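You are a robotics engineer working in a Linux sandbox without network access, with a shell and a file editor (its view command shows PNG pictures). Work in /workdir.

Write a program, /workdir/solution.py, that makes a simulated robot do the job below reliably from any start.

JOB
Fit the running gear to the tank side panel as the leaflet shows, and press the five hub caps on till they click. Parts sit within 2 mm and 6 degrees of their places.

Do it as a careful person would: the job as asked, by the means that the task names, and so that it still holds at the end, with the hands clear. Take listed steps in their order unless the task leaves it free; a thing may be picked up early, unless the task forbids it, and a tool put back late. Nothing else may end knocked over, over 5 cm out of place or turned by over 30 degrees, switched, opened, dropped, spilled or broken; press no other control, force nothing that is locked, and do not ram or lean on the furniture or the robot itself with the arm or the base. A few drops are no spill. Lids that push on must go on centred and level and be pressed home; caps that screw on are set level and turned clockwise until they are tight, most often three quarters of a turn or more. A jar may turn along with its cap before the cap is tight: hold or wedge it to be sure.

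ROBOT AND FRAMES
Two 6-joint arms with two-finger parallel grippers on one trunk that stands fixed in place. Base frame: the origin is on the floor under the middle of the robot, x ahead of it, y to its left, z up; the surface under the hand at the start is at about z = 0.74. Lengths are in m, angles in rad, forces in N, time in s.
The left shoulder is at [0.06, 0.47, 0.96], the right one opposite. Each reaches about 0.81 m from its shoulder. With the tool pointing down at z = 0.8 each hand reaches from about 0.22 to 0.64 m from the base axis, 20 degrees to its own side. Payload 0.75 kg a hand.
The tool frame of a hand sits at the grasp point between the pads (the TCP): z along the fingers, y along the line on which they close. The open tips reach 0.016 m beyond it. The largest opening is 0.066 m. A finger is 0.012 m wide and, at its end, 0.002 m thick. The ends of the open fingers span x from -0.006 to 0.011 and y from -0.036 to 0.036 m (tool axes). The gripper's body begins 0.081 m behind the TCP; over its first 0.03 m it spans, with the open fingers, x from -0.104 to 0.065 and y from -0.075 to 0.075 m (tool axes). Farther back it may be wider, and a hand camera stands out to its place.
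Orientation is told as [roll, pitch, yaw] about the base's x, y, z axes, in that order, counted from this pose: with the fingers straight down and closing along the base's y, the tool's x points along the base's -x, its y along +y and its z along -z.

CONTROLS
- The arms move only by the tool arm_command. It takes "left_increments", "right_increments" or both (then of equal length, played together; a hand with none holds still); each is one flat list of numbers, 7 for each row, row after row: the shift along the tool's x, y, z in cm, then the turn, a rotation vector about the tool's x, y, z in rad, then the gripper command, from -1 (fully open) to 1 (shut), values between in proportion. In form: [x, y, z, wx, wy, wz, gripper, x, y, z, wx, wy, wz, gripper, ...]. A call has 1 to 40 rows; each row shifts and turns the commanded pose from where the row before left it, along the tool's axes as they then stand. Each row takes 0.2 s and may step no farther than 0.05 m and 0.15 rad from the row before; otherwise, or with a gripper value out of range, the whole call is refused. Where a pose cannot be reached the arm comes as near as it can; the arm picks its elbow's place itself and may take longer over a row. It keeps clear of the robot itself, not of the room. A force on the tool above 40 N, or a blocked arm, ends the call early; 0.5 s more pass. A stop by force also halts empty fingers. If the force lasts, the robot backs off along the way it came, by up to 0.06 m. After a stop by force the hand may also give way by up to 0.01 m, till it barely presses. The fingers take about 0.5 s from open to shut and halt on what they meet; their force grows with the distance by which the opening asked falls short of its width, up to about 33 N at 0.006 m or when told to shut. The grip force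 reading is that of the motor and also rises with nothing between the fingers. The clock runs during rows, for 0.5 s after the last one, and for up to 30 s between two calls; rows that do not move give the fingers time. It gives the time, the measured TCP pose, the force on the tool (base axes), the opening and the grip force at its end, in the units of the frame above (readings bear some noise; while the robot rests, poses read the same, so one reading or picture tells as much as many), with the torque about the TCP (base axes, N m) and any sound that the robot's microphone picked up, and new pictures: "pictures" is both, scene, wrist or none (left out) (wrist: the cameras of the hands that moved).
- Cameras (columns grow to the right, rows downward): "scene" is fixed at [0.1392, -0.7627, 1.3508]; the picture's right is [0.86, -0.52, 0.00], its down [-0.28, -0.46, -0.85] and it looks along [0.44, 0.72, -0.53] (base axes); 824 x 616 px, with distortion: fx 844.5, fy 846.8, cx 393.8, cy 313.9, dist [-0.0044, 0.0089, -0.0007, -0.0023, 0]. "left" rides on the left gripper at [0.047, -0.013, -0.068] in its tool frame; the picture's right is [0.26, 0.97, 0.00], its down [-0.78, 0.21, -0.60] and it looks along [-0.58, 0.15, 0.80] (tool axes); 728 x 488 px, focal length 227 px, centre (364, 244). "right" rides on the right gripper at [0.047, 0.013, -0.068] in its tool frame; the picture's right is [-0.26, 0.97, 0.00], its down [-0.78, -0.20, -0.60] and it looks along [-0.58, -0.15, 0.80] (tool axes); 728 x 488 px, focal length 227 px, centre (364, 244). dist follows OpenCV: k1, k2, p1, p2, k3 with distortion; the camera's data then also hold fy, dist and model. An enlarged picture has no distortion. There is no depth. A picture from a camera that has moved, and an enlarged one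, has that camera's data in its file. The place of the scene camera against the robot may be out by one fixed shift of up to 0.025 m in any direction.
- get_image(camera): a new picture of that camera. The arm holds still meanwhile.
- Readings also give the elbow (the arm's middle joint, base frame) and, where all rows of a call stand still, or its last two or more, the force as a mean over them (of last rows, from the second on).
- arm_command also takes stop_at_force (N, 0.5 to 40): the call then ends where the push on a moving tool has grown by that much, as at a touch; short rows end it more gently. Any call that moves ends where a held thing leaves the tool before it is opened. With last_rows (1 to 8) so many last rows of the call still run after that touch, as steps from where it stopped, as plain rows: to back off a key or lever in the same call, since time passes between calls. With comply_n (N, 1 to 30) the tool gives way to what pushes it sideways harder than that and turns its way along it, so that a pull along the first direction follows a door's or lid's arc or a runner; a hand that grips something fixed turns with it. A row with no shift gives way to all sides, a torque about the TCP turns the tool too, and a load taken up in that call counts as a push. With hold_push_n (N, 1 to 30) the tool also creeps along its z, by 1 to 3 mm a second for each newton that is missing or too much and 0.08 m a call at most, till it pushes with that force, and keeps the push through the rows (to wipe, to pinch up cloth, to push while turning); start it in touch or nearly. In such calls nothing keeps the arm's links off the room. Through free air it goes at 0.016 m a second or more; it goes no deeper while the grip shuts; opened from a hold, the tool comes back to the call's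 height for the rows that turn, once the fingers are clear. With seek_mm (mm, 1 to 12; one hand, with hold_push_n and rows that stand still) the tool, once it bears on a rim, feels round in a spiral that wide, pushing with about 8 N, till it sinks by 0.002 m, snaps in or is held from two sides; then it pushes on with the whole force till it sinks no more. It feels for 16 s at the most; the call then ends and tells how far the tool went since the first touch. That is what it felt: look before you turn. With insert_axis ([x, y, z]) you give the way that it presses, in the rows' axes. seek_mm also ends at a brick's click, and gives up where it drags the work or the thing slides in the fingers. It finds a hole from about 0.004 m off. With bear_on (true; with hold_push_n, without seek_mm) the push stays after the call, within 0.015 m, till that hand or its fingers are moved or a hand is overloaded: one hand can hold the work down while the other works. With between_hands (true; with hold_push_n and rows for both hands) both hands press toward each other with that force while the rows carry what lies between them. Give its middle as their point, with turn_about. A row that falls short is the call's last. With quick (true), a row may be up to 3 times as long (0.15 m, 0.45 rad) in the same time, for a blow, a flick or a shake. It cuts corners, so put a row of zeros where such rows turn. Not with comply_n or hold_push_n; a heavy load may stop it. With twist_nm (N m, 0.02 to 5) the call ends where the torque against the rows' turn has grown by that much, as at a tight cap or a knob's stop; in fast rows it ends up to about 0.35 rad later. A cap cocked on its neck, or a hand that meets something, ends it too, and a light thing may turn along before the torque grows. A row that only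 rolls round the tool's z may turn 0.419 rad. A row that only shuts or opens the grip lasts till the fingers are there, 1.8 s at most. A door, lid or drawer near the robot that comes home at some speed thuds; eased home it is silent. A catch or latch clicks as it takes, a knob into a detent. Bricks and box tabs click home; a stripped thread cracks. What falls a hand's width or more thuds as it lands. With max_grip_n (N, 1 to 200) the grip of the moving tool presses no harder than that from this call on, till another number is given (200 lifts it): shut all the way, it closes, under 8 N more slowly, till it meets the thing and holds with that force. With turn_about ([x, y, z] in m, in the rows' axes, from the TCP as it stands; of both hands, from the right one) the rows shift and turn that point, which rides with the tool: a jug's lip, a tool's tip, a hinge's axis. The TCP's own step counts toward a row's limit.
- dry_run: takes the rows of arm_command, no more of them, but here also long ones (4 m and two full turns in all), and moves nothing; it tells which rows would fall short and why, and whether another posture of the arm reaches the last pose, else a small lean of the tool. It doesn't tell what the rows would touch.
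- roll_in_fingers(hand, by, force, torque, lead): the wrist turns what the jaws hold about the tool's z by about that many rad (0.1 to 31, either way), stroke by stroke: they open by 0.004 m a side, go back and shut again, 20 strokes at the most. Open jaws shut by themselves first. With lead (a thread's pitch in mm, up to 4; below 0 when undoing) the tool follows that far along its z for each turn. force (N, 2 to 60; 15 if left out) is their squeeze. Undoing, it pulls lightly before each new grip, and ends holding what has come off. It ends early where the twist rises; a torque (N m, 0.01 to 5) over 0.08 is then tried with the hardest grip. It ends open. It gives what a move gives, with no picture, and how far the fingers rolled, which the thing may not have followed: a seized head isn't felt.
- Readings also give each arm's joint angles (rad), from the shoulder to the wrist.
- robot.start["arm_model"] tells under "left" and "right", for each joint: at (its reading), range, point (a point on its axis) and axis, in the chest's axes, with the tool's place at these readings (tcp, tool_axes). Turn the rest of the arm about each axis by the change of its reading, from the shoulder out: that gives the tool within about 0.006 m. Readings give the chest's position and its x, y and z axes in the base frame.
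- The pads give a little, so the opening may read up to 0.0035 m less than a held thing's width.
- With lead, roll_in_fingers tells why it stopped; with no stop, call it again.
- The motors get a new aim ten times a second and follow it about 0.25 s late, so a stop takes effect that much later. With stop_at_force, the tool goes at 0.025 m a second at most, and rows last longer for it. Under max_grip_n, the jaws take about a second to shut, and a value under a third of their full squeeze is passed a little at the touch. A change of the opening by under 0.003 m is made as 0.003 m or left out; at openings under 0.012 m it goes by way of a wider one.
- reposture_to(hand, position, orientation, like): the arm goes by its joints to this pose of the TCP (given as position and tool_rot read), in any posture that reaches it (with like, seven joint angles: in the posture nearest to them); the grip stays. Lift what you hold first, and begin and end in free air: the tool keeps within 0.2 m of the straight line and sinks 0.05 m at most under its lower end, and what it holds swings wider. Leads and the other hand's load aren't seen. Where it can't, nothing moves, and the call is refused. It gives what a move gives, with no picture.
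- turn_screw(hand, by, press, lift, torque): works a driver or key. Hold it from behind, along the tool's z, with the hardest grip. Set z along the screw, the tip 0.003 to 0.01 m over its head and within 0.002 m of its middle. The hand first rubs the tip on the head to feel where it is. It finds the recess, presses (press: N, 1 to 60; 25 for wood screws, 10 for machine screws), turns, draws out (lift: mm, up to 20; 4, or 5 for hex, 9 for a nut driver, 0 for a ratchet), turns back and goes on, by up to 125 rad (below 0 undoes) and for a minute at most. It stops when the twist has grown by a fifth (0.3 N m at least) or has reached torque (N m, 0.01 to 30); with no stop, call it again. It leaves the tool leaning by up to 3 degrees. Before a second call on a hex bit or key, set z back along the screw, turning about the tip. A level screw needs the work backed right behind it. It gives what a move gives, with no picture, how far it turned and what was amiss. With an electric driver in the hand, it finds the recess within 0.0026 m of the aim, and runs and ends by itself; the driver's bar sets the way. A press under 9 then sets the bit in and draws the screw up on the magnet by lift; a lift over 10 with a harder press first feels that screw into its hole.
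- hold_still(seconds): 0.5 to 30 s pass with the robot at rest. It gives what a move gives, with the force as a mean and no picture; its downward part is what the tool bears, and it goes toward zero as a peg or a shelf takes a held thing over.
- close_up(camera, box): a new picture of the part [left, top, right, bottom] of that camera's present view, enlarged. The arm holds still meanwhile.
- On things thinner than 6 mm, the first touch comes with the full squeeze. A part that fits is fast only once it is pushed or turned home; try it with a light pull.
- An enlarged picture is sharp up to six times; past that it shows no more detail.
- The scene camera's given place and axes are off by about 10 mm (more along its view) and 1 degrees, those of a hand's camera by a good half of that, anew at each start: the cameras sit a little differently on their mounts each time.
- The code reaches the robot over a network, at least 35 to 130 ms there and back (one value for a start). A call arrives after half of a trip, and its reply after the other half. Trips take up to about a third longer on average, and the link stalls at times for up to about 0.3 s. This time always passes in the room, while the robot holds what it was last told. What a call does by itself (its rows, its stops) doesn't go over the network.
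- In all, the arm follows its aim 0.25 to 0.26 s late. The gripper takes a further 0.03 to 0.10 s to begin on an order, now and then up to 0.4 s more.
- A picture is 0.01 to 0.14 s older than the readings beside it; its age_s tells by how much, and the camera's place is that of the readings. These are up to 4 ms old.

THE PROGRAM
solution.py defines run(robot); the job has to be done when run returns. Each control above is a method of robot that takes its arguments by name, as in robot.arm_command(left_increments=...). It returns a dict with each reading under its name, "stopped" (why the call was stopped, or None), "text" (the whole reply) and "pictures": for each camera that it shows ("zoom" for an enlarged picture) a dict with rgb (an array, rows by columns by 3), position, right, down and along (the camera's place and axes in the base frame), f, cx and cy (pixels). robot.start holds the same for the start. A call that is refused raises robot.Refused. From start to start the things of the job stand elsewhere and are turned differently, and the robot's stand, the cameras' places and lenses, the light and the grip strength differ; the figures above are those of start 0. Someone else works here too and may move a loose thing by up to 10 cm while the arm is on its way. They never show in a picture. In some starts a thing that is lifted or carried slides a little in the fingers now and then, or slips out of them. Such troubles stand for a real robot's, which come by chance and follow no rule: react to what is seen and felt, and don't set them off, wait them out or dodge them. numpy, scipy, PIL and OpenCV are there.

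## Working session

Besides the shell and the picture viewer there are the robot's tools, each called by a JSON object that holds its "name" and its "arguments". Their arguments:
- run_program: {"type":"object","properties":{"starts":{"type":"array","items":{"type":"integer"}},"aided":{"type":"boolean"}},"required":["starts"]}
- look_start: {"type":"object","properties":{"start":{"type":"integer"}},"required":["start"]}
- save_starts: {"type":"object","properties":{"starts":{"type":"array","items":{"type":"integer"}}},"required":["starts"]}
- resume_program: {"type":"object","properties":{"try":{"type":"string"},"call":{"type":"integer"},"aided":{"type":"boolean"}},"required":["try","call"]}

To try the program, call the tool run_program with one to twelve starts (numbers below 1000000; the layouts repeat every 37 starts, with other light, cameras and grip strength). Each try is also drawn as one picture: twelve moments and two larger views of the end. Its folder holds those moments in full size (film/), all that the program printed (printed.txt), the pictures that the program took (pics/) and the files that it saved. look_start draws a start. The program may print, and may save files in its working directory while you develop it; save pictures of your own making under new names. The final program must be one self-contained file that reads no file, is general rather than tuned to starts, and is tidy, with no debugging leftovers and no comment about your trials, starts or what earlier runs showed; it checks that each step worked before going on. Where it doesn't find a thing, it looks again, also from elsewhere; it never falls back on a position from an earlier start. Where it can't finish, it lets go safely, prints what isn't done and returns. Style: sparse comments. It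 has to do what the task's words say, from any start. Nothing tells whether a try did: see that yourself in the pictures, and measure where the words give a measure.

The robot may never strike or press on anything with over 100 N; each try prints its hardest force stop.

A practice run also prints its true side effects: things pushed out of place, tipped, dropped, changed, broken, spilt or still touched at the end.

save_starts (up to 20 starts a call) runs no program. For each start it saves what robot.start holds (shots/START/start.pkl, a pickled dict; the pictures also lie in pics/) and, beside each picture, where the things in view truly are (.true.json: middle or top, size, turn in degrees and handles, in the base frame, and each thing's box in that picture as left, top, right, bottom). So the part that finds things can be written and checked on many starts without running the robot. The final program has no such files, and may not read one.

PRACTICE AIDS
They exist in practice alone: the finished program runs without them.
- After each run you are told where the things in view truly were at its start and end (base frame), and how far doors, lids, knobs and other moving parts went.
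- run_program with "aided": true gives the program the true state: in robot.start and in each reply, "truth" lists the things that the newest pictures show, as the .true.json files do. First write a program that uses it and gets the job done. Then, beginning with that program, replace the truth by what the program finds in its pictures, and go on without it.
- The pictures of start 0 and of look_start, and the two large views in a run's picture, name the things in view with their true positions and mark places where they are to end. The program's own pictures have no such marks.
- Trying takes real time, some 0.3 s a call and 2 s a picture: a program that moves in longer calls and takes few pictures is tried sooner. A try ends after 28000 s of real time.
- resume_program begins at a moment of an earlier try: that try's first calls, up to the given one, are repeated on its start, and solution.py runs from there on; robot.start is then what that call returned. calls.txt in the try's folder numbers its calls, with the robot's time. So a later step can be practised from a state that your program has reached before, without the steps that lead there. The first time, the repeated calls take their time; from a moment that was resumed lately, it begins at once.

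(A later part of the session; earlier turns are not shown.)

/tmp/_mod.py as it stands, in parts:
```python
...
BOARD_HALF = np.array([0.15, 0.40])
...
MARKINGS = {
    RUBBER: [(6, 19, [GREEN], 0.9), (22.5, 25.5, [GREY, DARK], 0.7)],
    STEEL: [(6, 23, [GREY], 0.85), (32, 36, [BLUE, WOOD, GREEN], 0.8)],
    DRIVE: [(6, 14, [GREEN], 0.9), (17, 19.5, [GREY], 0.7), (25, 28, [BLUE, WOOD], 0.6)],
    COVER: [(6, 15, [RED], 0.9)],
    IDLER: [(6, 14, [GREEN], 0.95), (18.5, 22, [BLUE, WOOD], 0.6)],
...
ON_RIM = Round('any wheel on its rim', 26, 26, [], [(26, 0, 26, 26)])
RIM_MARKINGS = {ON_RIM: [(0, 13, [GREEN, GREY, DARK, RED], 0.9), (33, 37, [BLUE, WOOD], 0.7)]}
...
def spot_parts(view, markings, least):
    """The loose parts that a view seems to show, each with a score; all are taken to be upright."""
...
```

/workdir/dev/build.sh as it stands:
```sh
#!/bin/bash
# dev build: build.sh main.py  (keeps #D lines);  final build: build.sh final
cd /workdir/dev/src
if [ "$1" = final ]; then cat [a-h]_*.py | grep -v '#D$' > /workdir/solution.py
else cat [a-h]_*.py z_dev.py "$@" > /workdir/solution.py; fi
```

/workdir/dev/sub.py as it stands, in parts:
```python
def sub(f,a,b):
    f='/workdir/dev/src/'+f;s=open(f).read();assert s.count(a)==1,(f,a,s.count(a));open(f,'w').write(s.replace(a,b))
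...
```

```bash
cd /workdir/dev; cat src/h_job.py src/z_dev.py src/x_main.py; cat t46.py; cat ld.py
```

```text
# ---------------------------------------------------------------- the job

# in the robot's frame, as for the left arm: place, lean, azimuth
LOOKOUTS = [((0.38, 0.28, 0.96), 0, 0), ((0.42, 0.36, 0.94), -0.1, 0.45), ((0.36, 0.14, 0.95), 0.1, -0.3),
            ((0.36, 0.02, 0.98), 0.2, -0.2), ((0.40, 0.50, 0.97), 0, 0.5), ((0.42, 0.20, 1.0), -0.2, 0)]
SURVEY = [(-0.1, 0.34), (0.1, 0.34), (0.12, 0.11), (-0.1, 0.11), (-0.1, -0.11), (0.12, -0.11), (0.1, -0.34), (-0.1, -0.34)]
CLOSER_SURVEY = [(x, y) for i, y in enumerate(np.linspace(0.42, -0.42, 7)) for x in (-0.15, 0.02, 0.15)[::(-1) ** i]]


class Job:
    def __init__(self, robot):
        self.bench = Bench()
        self.hands = Hands(robot, self.bench)
        self.hints, self.examined, self.amiss, self.snags = [], [], [], 0

    def find_bearings(self, arm):
        """Finds the board, and moves the arm's origin to its middle."""
        views = []
        for lookout in LOOKOUTS * 2:
            self.hands.travel(arm, arm.outward(*lookout))
            views += [view for view in [arm.look()] if view.fixed]
            middle = find_board(views) if len(views) >= 3 else None
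            if middle is not None:
                return arm.move_origin(middle)
        raise Defeat('the board cannot be found')

    def survey(self, points, distance):
        views = [self.hands.look_at(np.r_[point, 0], distance)[1] for point in points]
        return [view for view in views if view and view.fixed]

    def find_pins(self, frame):
        """Measures the pins one by one; gives the panel's pose that suits them, if enough of them agree."""
        self.bench.place_panel(frame)
        marks, pairs = self.bench.landmarks(), []
        for group in (marks[:2], marks[2:5], marks[5:]):
            arm, view = self.hands.look_at(np.mean([mark.middle for mark in group], 0), 0.15)
            for mark in group if view and view.fixed else []:
                found = self.hands.measure(arm, view, mark, doubt_of((3, 3, 0.05), 0.001))
                if found: say('  pin', found.part.foot * 1e3, '%.2f' % found.share)  #D
                if found and found.share > 0.45:
                    pairs.append((mark.foot[:2] @ (1, 1j), found.part.foot[:2] @ (1, 1j)))
        while len(pairs) >= 4:
            model, seen = np.array(pairs).T
            angle = np.angle(np.vdot(model - model.mean(), seen - seen.mean()))
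            shift = seen.mean() - np.exp(1j * angle) * model.mean()
            errors = np.abs(np.exp(1j * angle) * model + shift - seen)
            say('  errors', errors * 1e3)  #D
            if errors.max() < (0.9 if self.bench.mounted else 0.7) * MM:
                return shifted(turn(2, angle), (shift.real, shift.imag, 0)) @ frame
            del pairs[errors.argmax()]
        return None

    def get_acquainted(self):
        """Finds the board, the leaflet, the panel and the loose parts."""
        for arm in self.hands.arms:
            self.find_bearings(arm)
        self.bench.leaflet = pose(p=(BOARD_HALF[0] + 0.015, 0, 0)), 0.5
        views = []
        for points, distance in (SURVEY, 0.22), (CLOSER_SURVEY[4:-4:2], 0.19), (CLOSER_SURVEY[5:-4:2], 0.19):
            views += self.survey(points, distance)
            leaflet, panel = find_leaflet(views), find_panel(views)
            if leaflet is not None and panel is not None:
                self.bench.leaflet = leaflet, LEAFLET_HALF + 0.015
                panel = self.find_pins(panel)
                if panel is not None:
                    break
        else:
            raise Defeat('the panel cannot be found')
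        self.bench.place_panel(panel)
        say('panel', panel[:3, 3] * 1e3, [pin.foot[:2] * 1e3 for pin in self.bench.pins[::6]])  #D
        for view in views:
            self.notice(view)
        self.take_stock(self.open_seats())

    def check_panel(self):
        """Finds the panel anew, in case it has been shifted."""
        self.snags, known = 0, self.bench.panel
        panel = self.find_pins(known)
        if panel is None:
            rough = find_panel(self.survey([known[:2, 3] + (0, y) for y in (0.16, 0, -0.16)], 0.22))
            panel = None if rough is None else self.find_pins(rough)
        say('panel moved', None if panel is None else difference(known, panel) * 1e3)  #D
        self.bench.place_panel(known if panel is None else panel)

    def open_seats(self, kind=None):
        return [seat for seat in self.bench.seats if seat not in self.bench.mounted and kind in (None, seat.kind)]

    def stock(self, kind):
        return [part for part in self.bench.loose if part.kind is kind]

    def notice(self, view, search='plain'):
        """Notes the spots in a view where there seem to be parts that are not known yet.

        The search is a plain one, or covers the panel too, or is for wheels on their rims.
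        """
        self.bench.mask_known(view, plate=search != 'panel')
        spots = spot_parts(view, RIM_MARKINGS, 0.6) if search == 'rims' else spot_parts(view, MARKINGS, 0.3)
        spots = [(score * (0.8 + 0.2 * unit(view.eye - spot.middle)[2]), spot) for score, spot in spots
                 if not any(overlap(spot, part, 6 * MM) for part in self.bench.loose)]
        self.hints += spots
        return spots

    def examine(self, spot, search, missing):
        """Takes a close look at a spot, from two sides if need be, and adds what lies there to the loose parts."""
        self.examined.append(spot)
        zooms = []
        for _ in range(3):
            arm, view = self.hands.look_at(spot.middle, 0.145, zooms)
            near = [pair for pair in self.notice(view, search) if overlap(pair[1], spot, 0.012)] if view else []
            if not near:
                say('nothing at', spot.kind.name, spot.foot * 1e3)  #D
                return
            spot = max(near, key=lambda pair: pair[0])[1]
            zooms.append(self.bench.mask_before(arm.close_up(view, spot.middle, spot.kind.radius + 0.016), spot))
            if spot.kind in (CAP, ON_RIM) and len(zooms) == 1:
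                continue
            found = identify_on_rim(zooms[-2:], spot, missing - {CAP}) if spot.kind is ON_RIM else identify(zooms[-2:], spot)
            say('examined', found.part.kind.name, found.part.middle * 1e3, found.part.axis, '%.2f' % found.share, '#', arm.robot.count)  #D
            LOG.append(('load', arm.name, found.part.kind.name, found.part.foot, found.part.axis, found.share, arm.robot.count))  #D
            if found.share > (0.68 if len(zooms) == 1 else 0.55):
                return self.bench.loose.append(at_rest(found.part))
            if found.share < 0.3 and len(zooms) == 2:
                return

    def missing(self, seats):
        return {seat.kind for seat in seats if len(self.stock(seat.kind)) < sum(other.kind is seat.kind for other in seats)}

    def follow_hints(self, seats, search, least, last):
        """Examines the spots that score enough, best and nearest first, while parts are missing."""
        while missing := self.missing(seats):
            worth = dict.fromkeys(GREEN_WHEELS if missing.intersection(GREEN_WHEELS) else (), 0.8) | dict.fromkeys(missing, 1)
            worth = {ON_RIM: missing != {CAP}} if search == 'rims' else worth
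            hints = [(score * worth.get(spot.kind, 0), spot) for score, spot in self.hints
                     if not any(overlap(spot, other, 6 * MM) for other in self.bench.loose + self.examined)]
            hints = [(score - 0.25 * norm(spot.foot - last), spot) for score, spot in hints if score > least]
            if not hints:
                break
            spot = max(hints, key=lambda pair: pair[0])[1]
            last = spot.foot
            self.examine(spot, search, missing)

    def take_stock(self, seats, near=None):
        """Looks about till there is a loose part for each of the seats, starting where one was last seen."""
        # where to look, from how far, the kind of search, and the least score that is then worth a close look
        rounds = [([], 0, 'plain', 0.7)]
        if near is not None:
            here = [near[:2]]
            around = [near[:2] + 0.09 * np.array(way) for way in ((1, 0), (0, 1), (-1, 0), (0, -1))]
            rounds += [(here, 0.2, 'plain', 0.6), (around, 0.18, 'plain', 0.6), (here + around, 0.18, 'rims', 0.65),
                       (SURVEY, 0.22, 'plain', 0.55), (here, 0.15, 'panel', 0.45)]
        rounds += [([], 0, 'plain', 0.5), (SURVEY, 0.22, 'rims', 0.6), (CLOSER_SURVEY, 0.17, 'panel', 0.35)]
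        start = np.zeros(3) if near is None else near
        for points, distance, search, least in rounds:
            for point in points:
                if self.missing(seats) - ({CAP} if search == 'rims' else set()):
                    for view in self.survey([point], distance):
                        self.notice(view, search)
                    self.follow_hints(seats, search, 0.75, start)
            self.follow_hints(seats, search, least, start)
            if not self.missing(seats):
                return
            self.examined.clear()
            self.hints = [pair for pair in self.hints if pair[0] < least]

    def part_for(self, seat, near=None):
        """The parts of a kind go to their seats in the order in which they lie along the board."""
        parts = sorted(self.stock(seat.kind), key=lambda part: part.middle[1])
        seats = sorted(self.open_seats(seat.kind), key=lambda other: other.foot[1])
        if len(parts) == len(seats) and near is None:
            return parts[seats.index(seat)]
        return min(parts, key=lambda part: norm(part.middle - (seat.foot if near is None else near)), default=None)

    def put_aside(self, arm, plan):
        part = self.hands.set_down(arm, plan.relay(arm)[1])
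        self.hints, self.examined = [(1.0, Part(part.kind, part.middle * (1, 1, 0)))], []
        return part.middle

    def recover(self, setback):
        say('SETBACK', setback, setback.place)  #D
        self.snags += isinstance(setback, Snag)
        for arm in self.hands.arms:
            if not arm.held and arm.opening == 0:
                arm.grip(0.03)
            self.hands.rise(arm)
        if setback.place is not None:
            self.hints, self.examined = [], []
        return setback.place

    def early_grasp(self, seat):
        """The plan and grasp that bring forward a part which would be harder to get at behind the mounted wheels."""
        bench, loose = self.bench, list(self.bench.loose)
        for earlier in bench.seats[:bench.seats.index(seat)]:
            bench.loose = [part for part in bench.loose if part is not self.part_for(earlier)]
            bench.mounted.append(earlier)
        part = self.part_for(seat)
        plan = part and part.middle[0] > bench.panel[0, 3] and Plan(bench, self.hands.arms, part, seat)
        later = plan.grasp().cost if plan else 0
        if later > 7:
            plan.insist_on_relay()
        bench.loose, bench.mounted = loose, []
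        grasp = plan.grasp() if later > 7 else None
        if grasp: say('early?', part.kind.name, part.middle * 1e3, '%.1f %.1f' % (later, grasp.cost))  #D
        return (plan, grasp) if grasp and grasp.cost < later + (2 if later > 12 else -1) else (None, None)

    def fetch_early(self, seat):
        near = None
        for _ in range(5):
            try:
                near = self.let_go(near)
                if near is not None:
                    self.take_stock(self.open_seats(seat.kind), near)
                plan, grasp = self.early_grasp(seat)
                if plan is None:
                    return
                self.hands.pick(plan.part, grasp)
                near = self.put_aside(grasp.arm, plan)
            except Setback as setback:
                near = self.recover(setback)

    def find_on_pin(self, seat, arm, looks):
        """The part that is on a seat or somewhere above it on its pin; the first look is from where the arm is, if one is given."""
        views, rises = [], np.arange(0, self.bench.pin_under(seat).top[2] - seat.foot[2] + MM, 5 * MM)
        for _ in range(looks):
            arm, view = (arm, arm.look()) if arm and not views else self.hands.look_at(seat.middle, 0.14, views)
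            views += [view] if view else []
            for doubt, heights in ((doubt_of(1, 0.03), (0,)), (doubt_of(2.5, 0.08), rises)) if view else ():
                found = self.hands.measure(arm, view, seat, doubt, heights)
                if found: say('  SEATED', seat.kind.name, (found.part.foot - seat.foot) * 1e3, 'tilt %.1f' % np.degrees(found.part.tilt), '%.2f' % found.share, '#', arm.robot.count)  #D
                if found and found.share > 0.62:
                    return found.part
        return None

    def settle(self, seat, arm=None, clicked=False):
        """Sees to it that a part that was let go over its seat sits right; tells whether it is on its pin at all."""
        for pushes in range(4):
            part = self.find_on_pin(seat, arm, 1 if clicked else 3)
            if part is None:
                return clicked
            if norm((part.foot - seat.foot)[:2]) > 1.4 * MM:
                self.check_panel()
            off = part.foot - seat.foot
            if norm(off[:2]) > 4 * MM:
                return clicked
            leeway = 1.6 if seat.kind is not CAP else 1.1 if clicked or pushes else -np.inf
            if off[2] < leeway * MM and part.tilt < 0.1:
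                return True
            if pushes < 3:
                arm, clicked = None, self.hands.push_home(part, seat)
        self.amiss.append(seat)
        return True

    def deliver(self, arm, plan):
        """Mounts the held part, or else sets it down; gives the place where it then lies loose."""
        for _ in range(4):
            cost, tool, slide = plan.mount(arm)
            as_planned = cost < plan.onward[arm][pitch_index(pitch_of(arm.load.axis))] + 1.5
            if self.snags > 1 or not (as_planned or cost < plan.relay(arm)[0]):
                break
            say('mount', plan.seat.kind.name, plan.seat.foot * 1e3, 'cost %.1f' % cost, slide, arm.solve(tool))  #D
            try:
                clicked = self.hands.mount(arm, tool, plan.seat, slide)
            except Setback as setback:
                if not arm.held:
                    raise
                self.recover(setback)
                continue
            if self.settle(plan.seat, arm, clicked):
                return None
            raise Snag('the part has come off its pin', plan.seat.middle)
        return self.put_aside(arm, plan)

    def carry_out(self, seat):
        near = None
        for _ in range(10):
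            try:
                near = self.let_go(near)
                if self.snags:
                    self.check_panel()
                if near is not None and norm((near - seat.foot)[:2]) < 0.03 and self.settle(seat):
                    break
                if near is not None or not self.stock(seat.kind):
                    self.take_stock(self.open_seats(seat.kind), near)
                part = self.part_for(seat, near)
                plan = part and Plan(self.bench, self.hands.arms, part, seat)
                grasp = plan and plan.grasp()
                if not (grasp and grasp.arm):
                    return
                self.hands.pick(part, grasp)
                near = self.deliver(grasp.arm, plan)
                if near is None:
                    break
            except Setback as setback:
                near = self.recover(setback)
        else:
            return
        self.bench.mounted.append(seat)

    def let_go(self, near=None):
        """Sets down whatever a hand still holds; gives the place of that part, or else the one given."""
        for arm in self.hands.arms:
            if arm.held:
                near = self.put_aside(arm, Plan(self.bench, self.hands.arms, arm.held, self.open_seats(arm.held.kind)[0]))
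        return near

    def withdraw(self):
        """Leaves both hands empty and out of the way."""
        self.hands.deadline = np.inf
        for _ in range(3):
            try:
                self.let_go()
                for arm in self.hands.arms:
                    self.hands.park(arm)
                return
            except Setback as setback:
                self.recover(setback)

    def work(self):
        self.get_acquainted()
        for seat in self.bench.seats:
            self.fetch_early(seat)
        for _ in range(2):
            for seat in self.open_seats():
                if not any(overlap(other, seat) and other.foot[2] < seat.foot[2] for other in self.open_seats() + self.amiss):
                    self.carry_out(seat)
        for seat in list(self.bench.mounted):  #D
            if seat.kind is CAP: self.find_on_pin(seat, None, 1)  #D


def run(robot):
    job = Job(robot)
    try:
        job.work()
    except (Setback, Defeat) as reason:
        print('Giving up:', reason)
    job.withdraw()
    undone = [seat.kind.name for seat in job.open_seats() + job.amiss] if job.bench.seats else ['everything']
    print('Not fitted: ' + ', '.join(undone) if undone else 'All parts are fitted and the caps are pressed home.')
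import pickle, time
LOG = []
_out = open('log.txt', 'w')
np.set_printoptions(suppress=True, linewidth=200, precision=2)
def say(*a):
    print(*a, file=_out, flush=True)
class Tap:
    """dev only: counts calls and keeps the replies without pictures"""
    def __init__(s, robot):
        s.r = robot; s.start = robot.start; s.Refused = robot.Refused; s.count = 0; s.calls = []; s.truth = robot.start.get('truth')
    def __getattr__(s, name):
        def call(**kw):
            r = getattr(s.r, name)(**kw)
            s.count += 1
            keep = dict(r); keep['pictures'] = {k: {a: b for a, b in v.items() if a != 'rgb'} for k, v in (r.get('pictures') or {}).items()}
            s.calls.append((name, kw, keep))
            if r.get('truth'): s.truth = r['truth']
            return r
        return call
    def dump(s):
        st = dict(s.start); st['pictures'] = {k: {a: b for a, b in v.items() if a != 'rgb'} for k, v in st['pictures'].items()}
        pickle.dump(dict(log=LOG, calls=s.calls, start=st), open('log.pkl', 'wb'))
_run = run
def run(robot):
    robot = Tap(robot); t0 = time.process_time()
    try: _run(robot)
    except Exception:
        import traceback; say('CRASH', traceback.format_exc()); raise
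    finally:
        say('calls', robot.count, 'time', robot.calls[-1][2].get('time_s'), 'cpu %.0f' % (time.process_time() - t0)); robot.dump()
from ld import *
import time
S=module();np.set_printoptions(precision=2,suppress=True,linewidth=170);S.say=print
job,d=rig(S,'021_start97',400);c=np.array([-.132,-.012,.02]);Z=[]
def crop(v,p,r):
    q=v.pixels(p);s=244/(r*v.f/v.depth(p));M=np.array([[s,0,363.5-s*q[0]],[0,s,243.5-s*q[1]]])
    z=S.View(dict(rgb=cv2.warpAffine(v.rgb,M,(728,488),flags=cv2.INTER_CUBIC),f=v.f*s,cx=(M@np.r_[v.centre,1])[0]+.5,cy=(M@np.r_[v.centre,1])[1]+.5),v.T,v.white);return z
for k in (181,184,191,411,415,588,597):
    v=views(S,'021_start97',k,k,d)[1][0];arm=[a for a in job.hands.arms if a.name==v.arm][0];arm.width=v.width;arm.mask(v)
    sp=job.notice(v,'rims');print(k,[(round(s,2),p.foot[:2]*1e3) for s,p in sp])
    sp=[p for s,p in sp if S.norm((p.foot-c)[:2])<.03]
    if sp: Z.append((crop(v,sp[0].middle,.042),sp[0]))
ims=[]
for i in range(1,len(Z)):
    t=time.time();f=S.identify_on_rim([Z[i-1][0],Z[i][0]],Z[i][1],[S.DRIVE,S.IDLER,S.STEEL]);print(time.time()-t);ims.append(draw(S,Z[i][0],[f.part]))
mont(ims,'/tmp/m.png',3,500)
import os,sys,pickle,glob,json,numpy as np,cv2
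os.chdir('/tmp');sys.path.insert(0,'/workdir/dev')
def module(extra=''):
    src=''.join(open(f).read() for f in sorted(glob.glob('/workdir/dev/src/[a-h]_*.py')))+open('/workdir/dev/src/z_dev.py').read()+extra
    open('/tmp/_mod.py','w').write(src);sys.path.insert(0,'/tmp')
    import importlib,_mod;return importlib.reload(_mod)
def rundir(n): return sorted(glob.glob('/workdir/runs/%s*'%n))[0]
def load(n): return pickle.load(open(rundir(n)+'/log.pkl','rb'))
from mont import mont
def views(S,n,lo=0,hi=1e9,d=None):
    """yields (tag, view, arm, kind, width, guess)"""
    d=d or load(n);r=rundir(n);tag=None;out=[]
    F=sorted([f for f in glob.glob(r+'/pics/*.png') if '/000_' not in f],key=lambda f:int(os.path.basename(f).split('_')[0]))
    F=dict(zip([i+1 for i,c in enumerate(d['calls']) if c[2]['pictures']],F))
    for e in d['log']:
        if e[0]=='tag': tag=e[1:]
        if e[0] in('look','zoom'):
            k=e[-1];cam=e[1] if e[0]=='look' else 'zoom'
            pic=dict(d['calls'][k-1][2]['pictures'][cam])
            if not lo<=k<=hi: continue
            f=[F[k]]
            pic['rgb']=cv2.imread(f[0])[...,::-1].copy()
            white=None
            if e[0]=='zoom':
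                j=max(x[-1] for x in d['log'] if x[0]=='look' and x[-1]<k);q=dict(pic);q['rgb']=cv2.imread(F[j])[...,::-1].copy();white=S.View(q,np.eye(4)).white
            v=S.View(pic,e[4] if e[0]=='look' else e[2],white);v.fixed=e[5] if e[0]=='look' else e[3]
            v.tag=tag;v.arm=e[1];v.kind=e[0];v.width=e[-2];v.guess=e[3] if e[0]=='look' else None;v.k=k
            out.append(v)
    return d,out
def draw(S,v,parts,im=None,gain=True):
    if im is None: im=np.clip(v.rgb[...,::-1].astype(float)**.75*4.3,0,255).astype(np.uint8).copy()
    for p in parts:
        uv,n,w=S.traced(v,p.kind,p.foot[None],p.axis[None])
        for q in uv[0][w[0]>0]: cv2.circle(im,tuple((q*16).astype(int)),18,(255,0,255),-1,cv2.LINE_AA,4)
    return im
RUNS=['011_start37','011_start42']+['012_start%d'%s for s in (38,49,51,61,68,69)]
def rig(S,n,upto=1e9):
    """Job with arms calibrated from a run's log, panel and leaflet placed"""
    import re
    d=load(n)
    class R: start=d['start']
    job=S.Job(R());L=open(rundir(n)+'/log.txt').read()
    boards=[np.array([float(x) for x in m.split()]) for m in re.findall(r'^board \[(.*?)\]',L,re.M)]
    for arm in job.hands.arms:
        arm.move_origin(np.r_[boards[0],0])
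        for e in d['log']:
            if e[0]=='look' and e[1]==arm.name and e[5] and 22<e[-1]<upto and all(np.abs(q-e[2]).max()>.1 for q,_ in arm.fixes): arm.fixes.append((e[2],e[4]))
        for _ in range(3): arm.calibrate()
    m=re.findall(r'^leaflet \S+ \[(.*?)\] (\S+)',L,re.M)[-1]
    job.bench.leaflet=S.shifted(S.turn(2,np.radians(float(m[1]))),np.array([float(x) for x in m[0].split()])*1e-3),S.LEAFLET_HALF+.015
    m=re.findall(r'^panel \[(.*?)\]',L,re.M)[0]
    job.bench.place_panel(S.pose(p=np.array([float(x) for x in m.split()])*1e-3))
    KN={k.name:k for k in(S.COVER,S.DRIVE,S.IDLER,S.RUBBER,S.STEEL,S.CAP)};V=lambda s:np.array([float(x) for x in s.split()])
    for k,mid,ax,sh in re.findall(r'^examined (.*?) \[(.*?)\] \[(.*?)\] (\S+)',L.split('\npick')[0],re.M):
        if float(sh)>.6: a=S.unit(V(ax));job.bench.loose.append(S.at_rest(S.Part(KN[k],V(mid)*1e-3-a*KN[k].height/2,a)))
    return job,d
```

```bash
cd /workdir/dev; cat sub.py; python3 - <<'E'
from sub import *
sub('h_job.py',"""        spots = spot_parts(view, RIM_MARKINGS, 0.6) if search == 'rims' else spot_parts(view, MARKINGS, 0.3)
""","""        if search == 'rims':
            spots = [pair for pair in spot_parts(view, RIM_MARKINGS, 0.6) if abs(pair[1].foot[0]) < BOARD_HALF[0] + 0.025]
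        else:
            spots = spot_parts(view, MARKINGS, 0.3)
""")
sub('h_job.py',"if found.share > (0.68 if len(zooms) == 1 else 0.55):","if found.share > (0.68 if len(zooms) == 1 else 0.5 if spot.kind is ON_RIM else 0.55):")
E
./build.sh x_main.py; python3 lint.py
```

```text
def sub(f,a,b):
    f='/workdir/dev/src/'+f;s=open(f).read();assert s.count(a)==1,(f,a,s.count(a));open(f,'w').write(s.replace(a,b))
def between(f,a,b,new):
    """replaces from the start of a up to (not including) b; b None = end of file"""
    f='/workdir/dev/src/'+f;s=open(f).read();assert s.count(a)==1,(f,a,s.count(a));i=s.index(a);j=len(s) if b is None else s.index(b,i+1);open(f,'w').write(s[:i]+new+s[j:])
undefined self top
once: ['__getattr__']
lines 1859 longest 140
```

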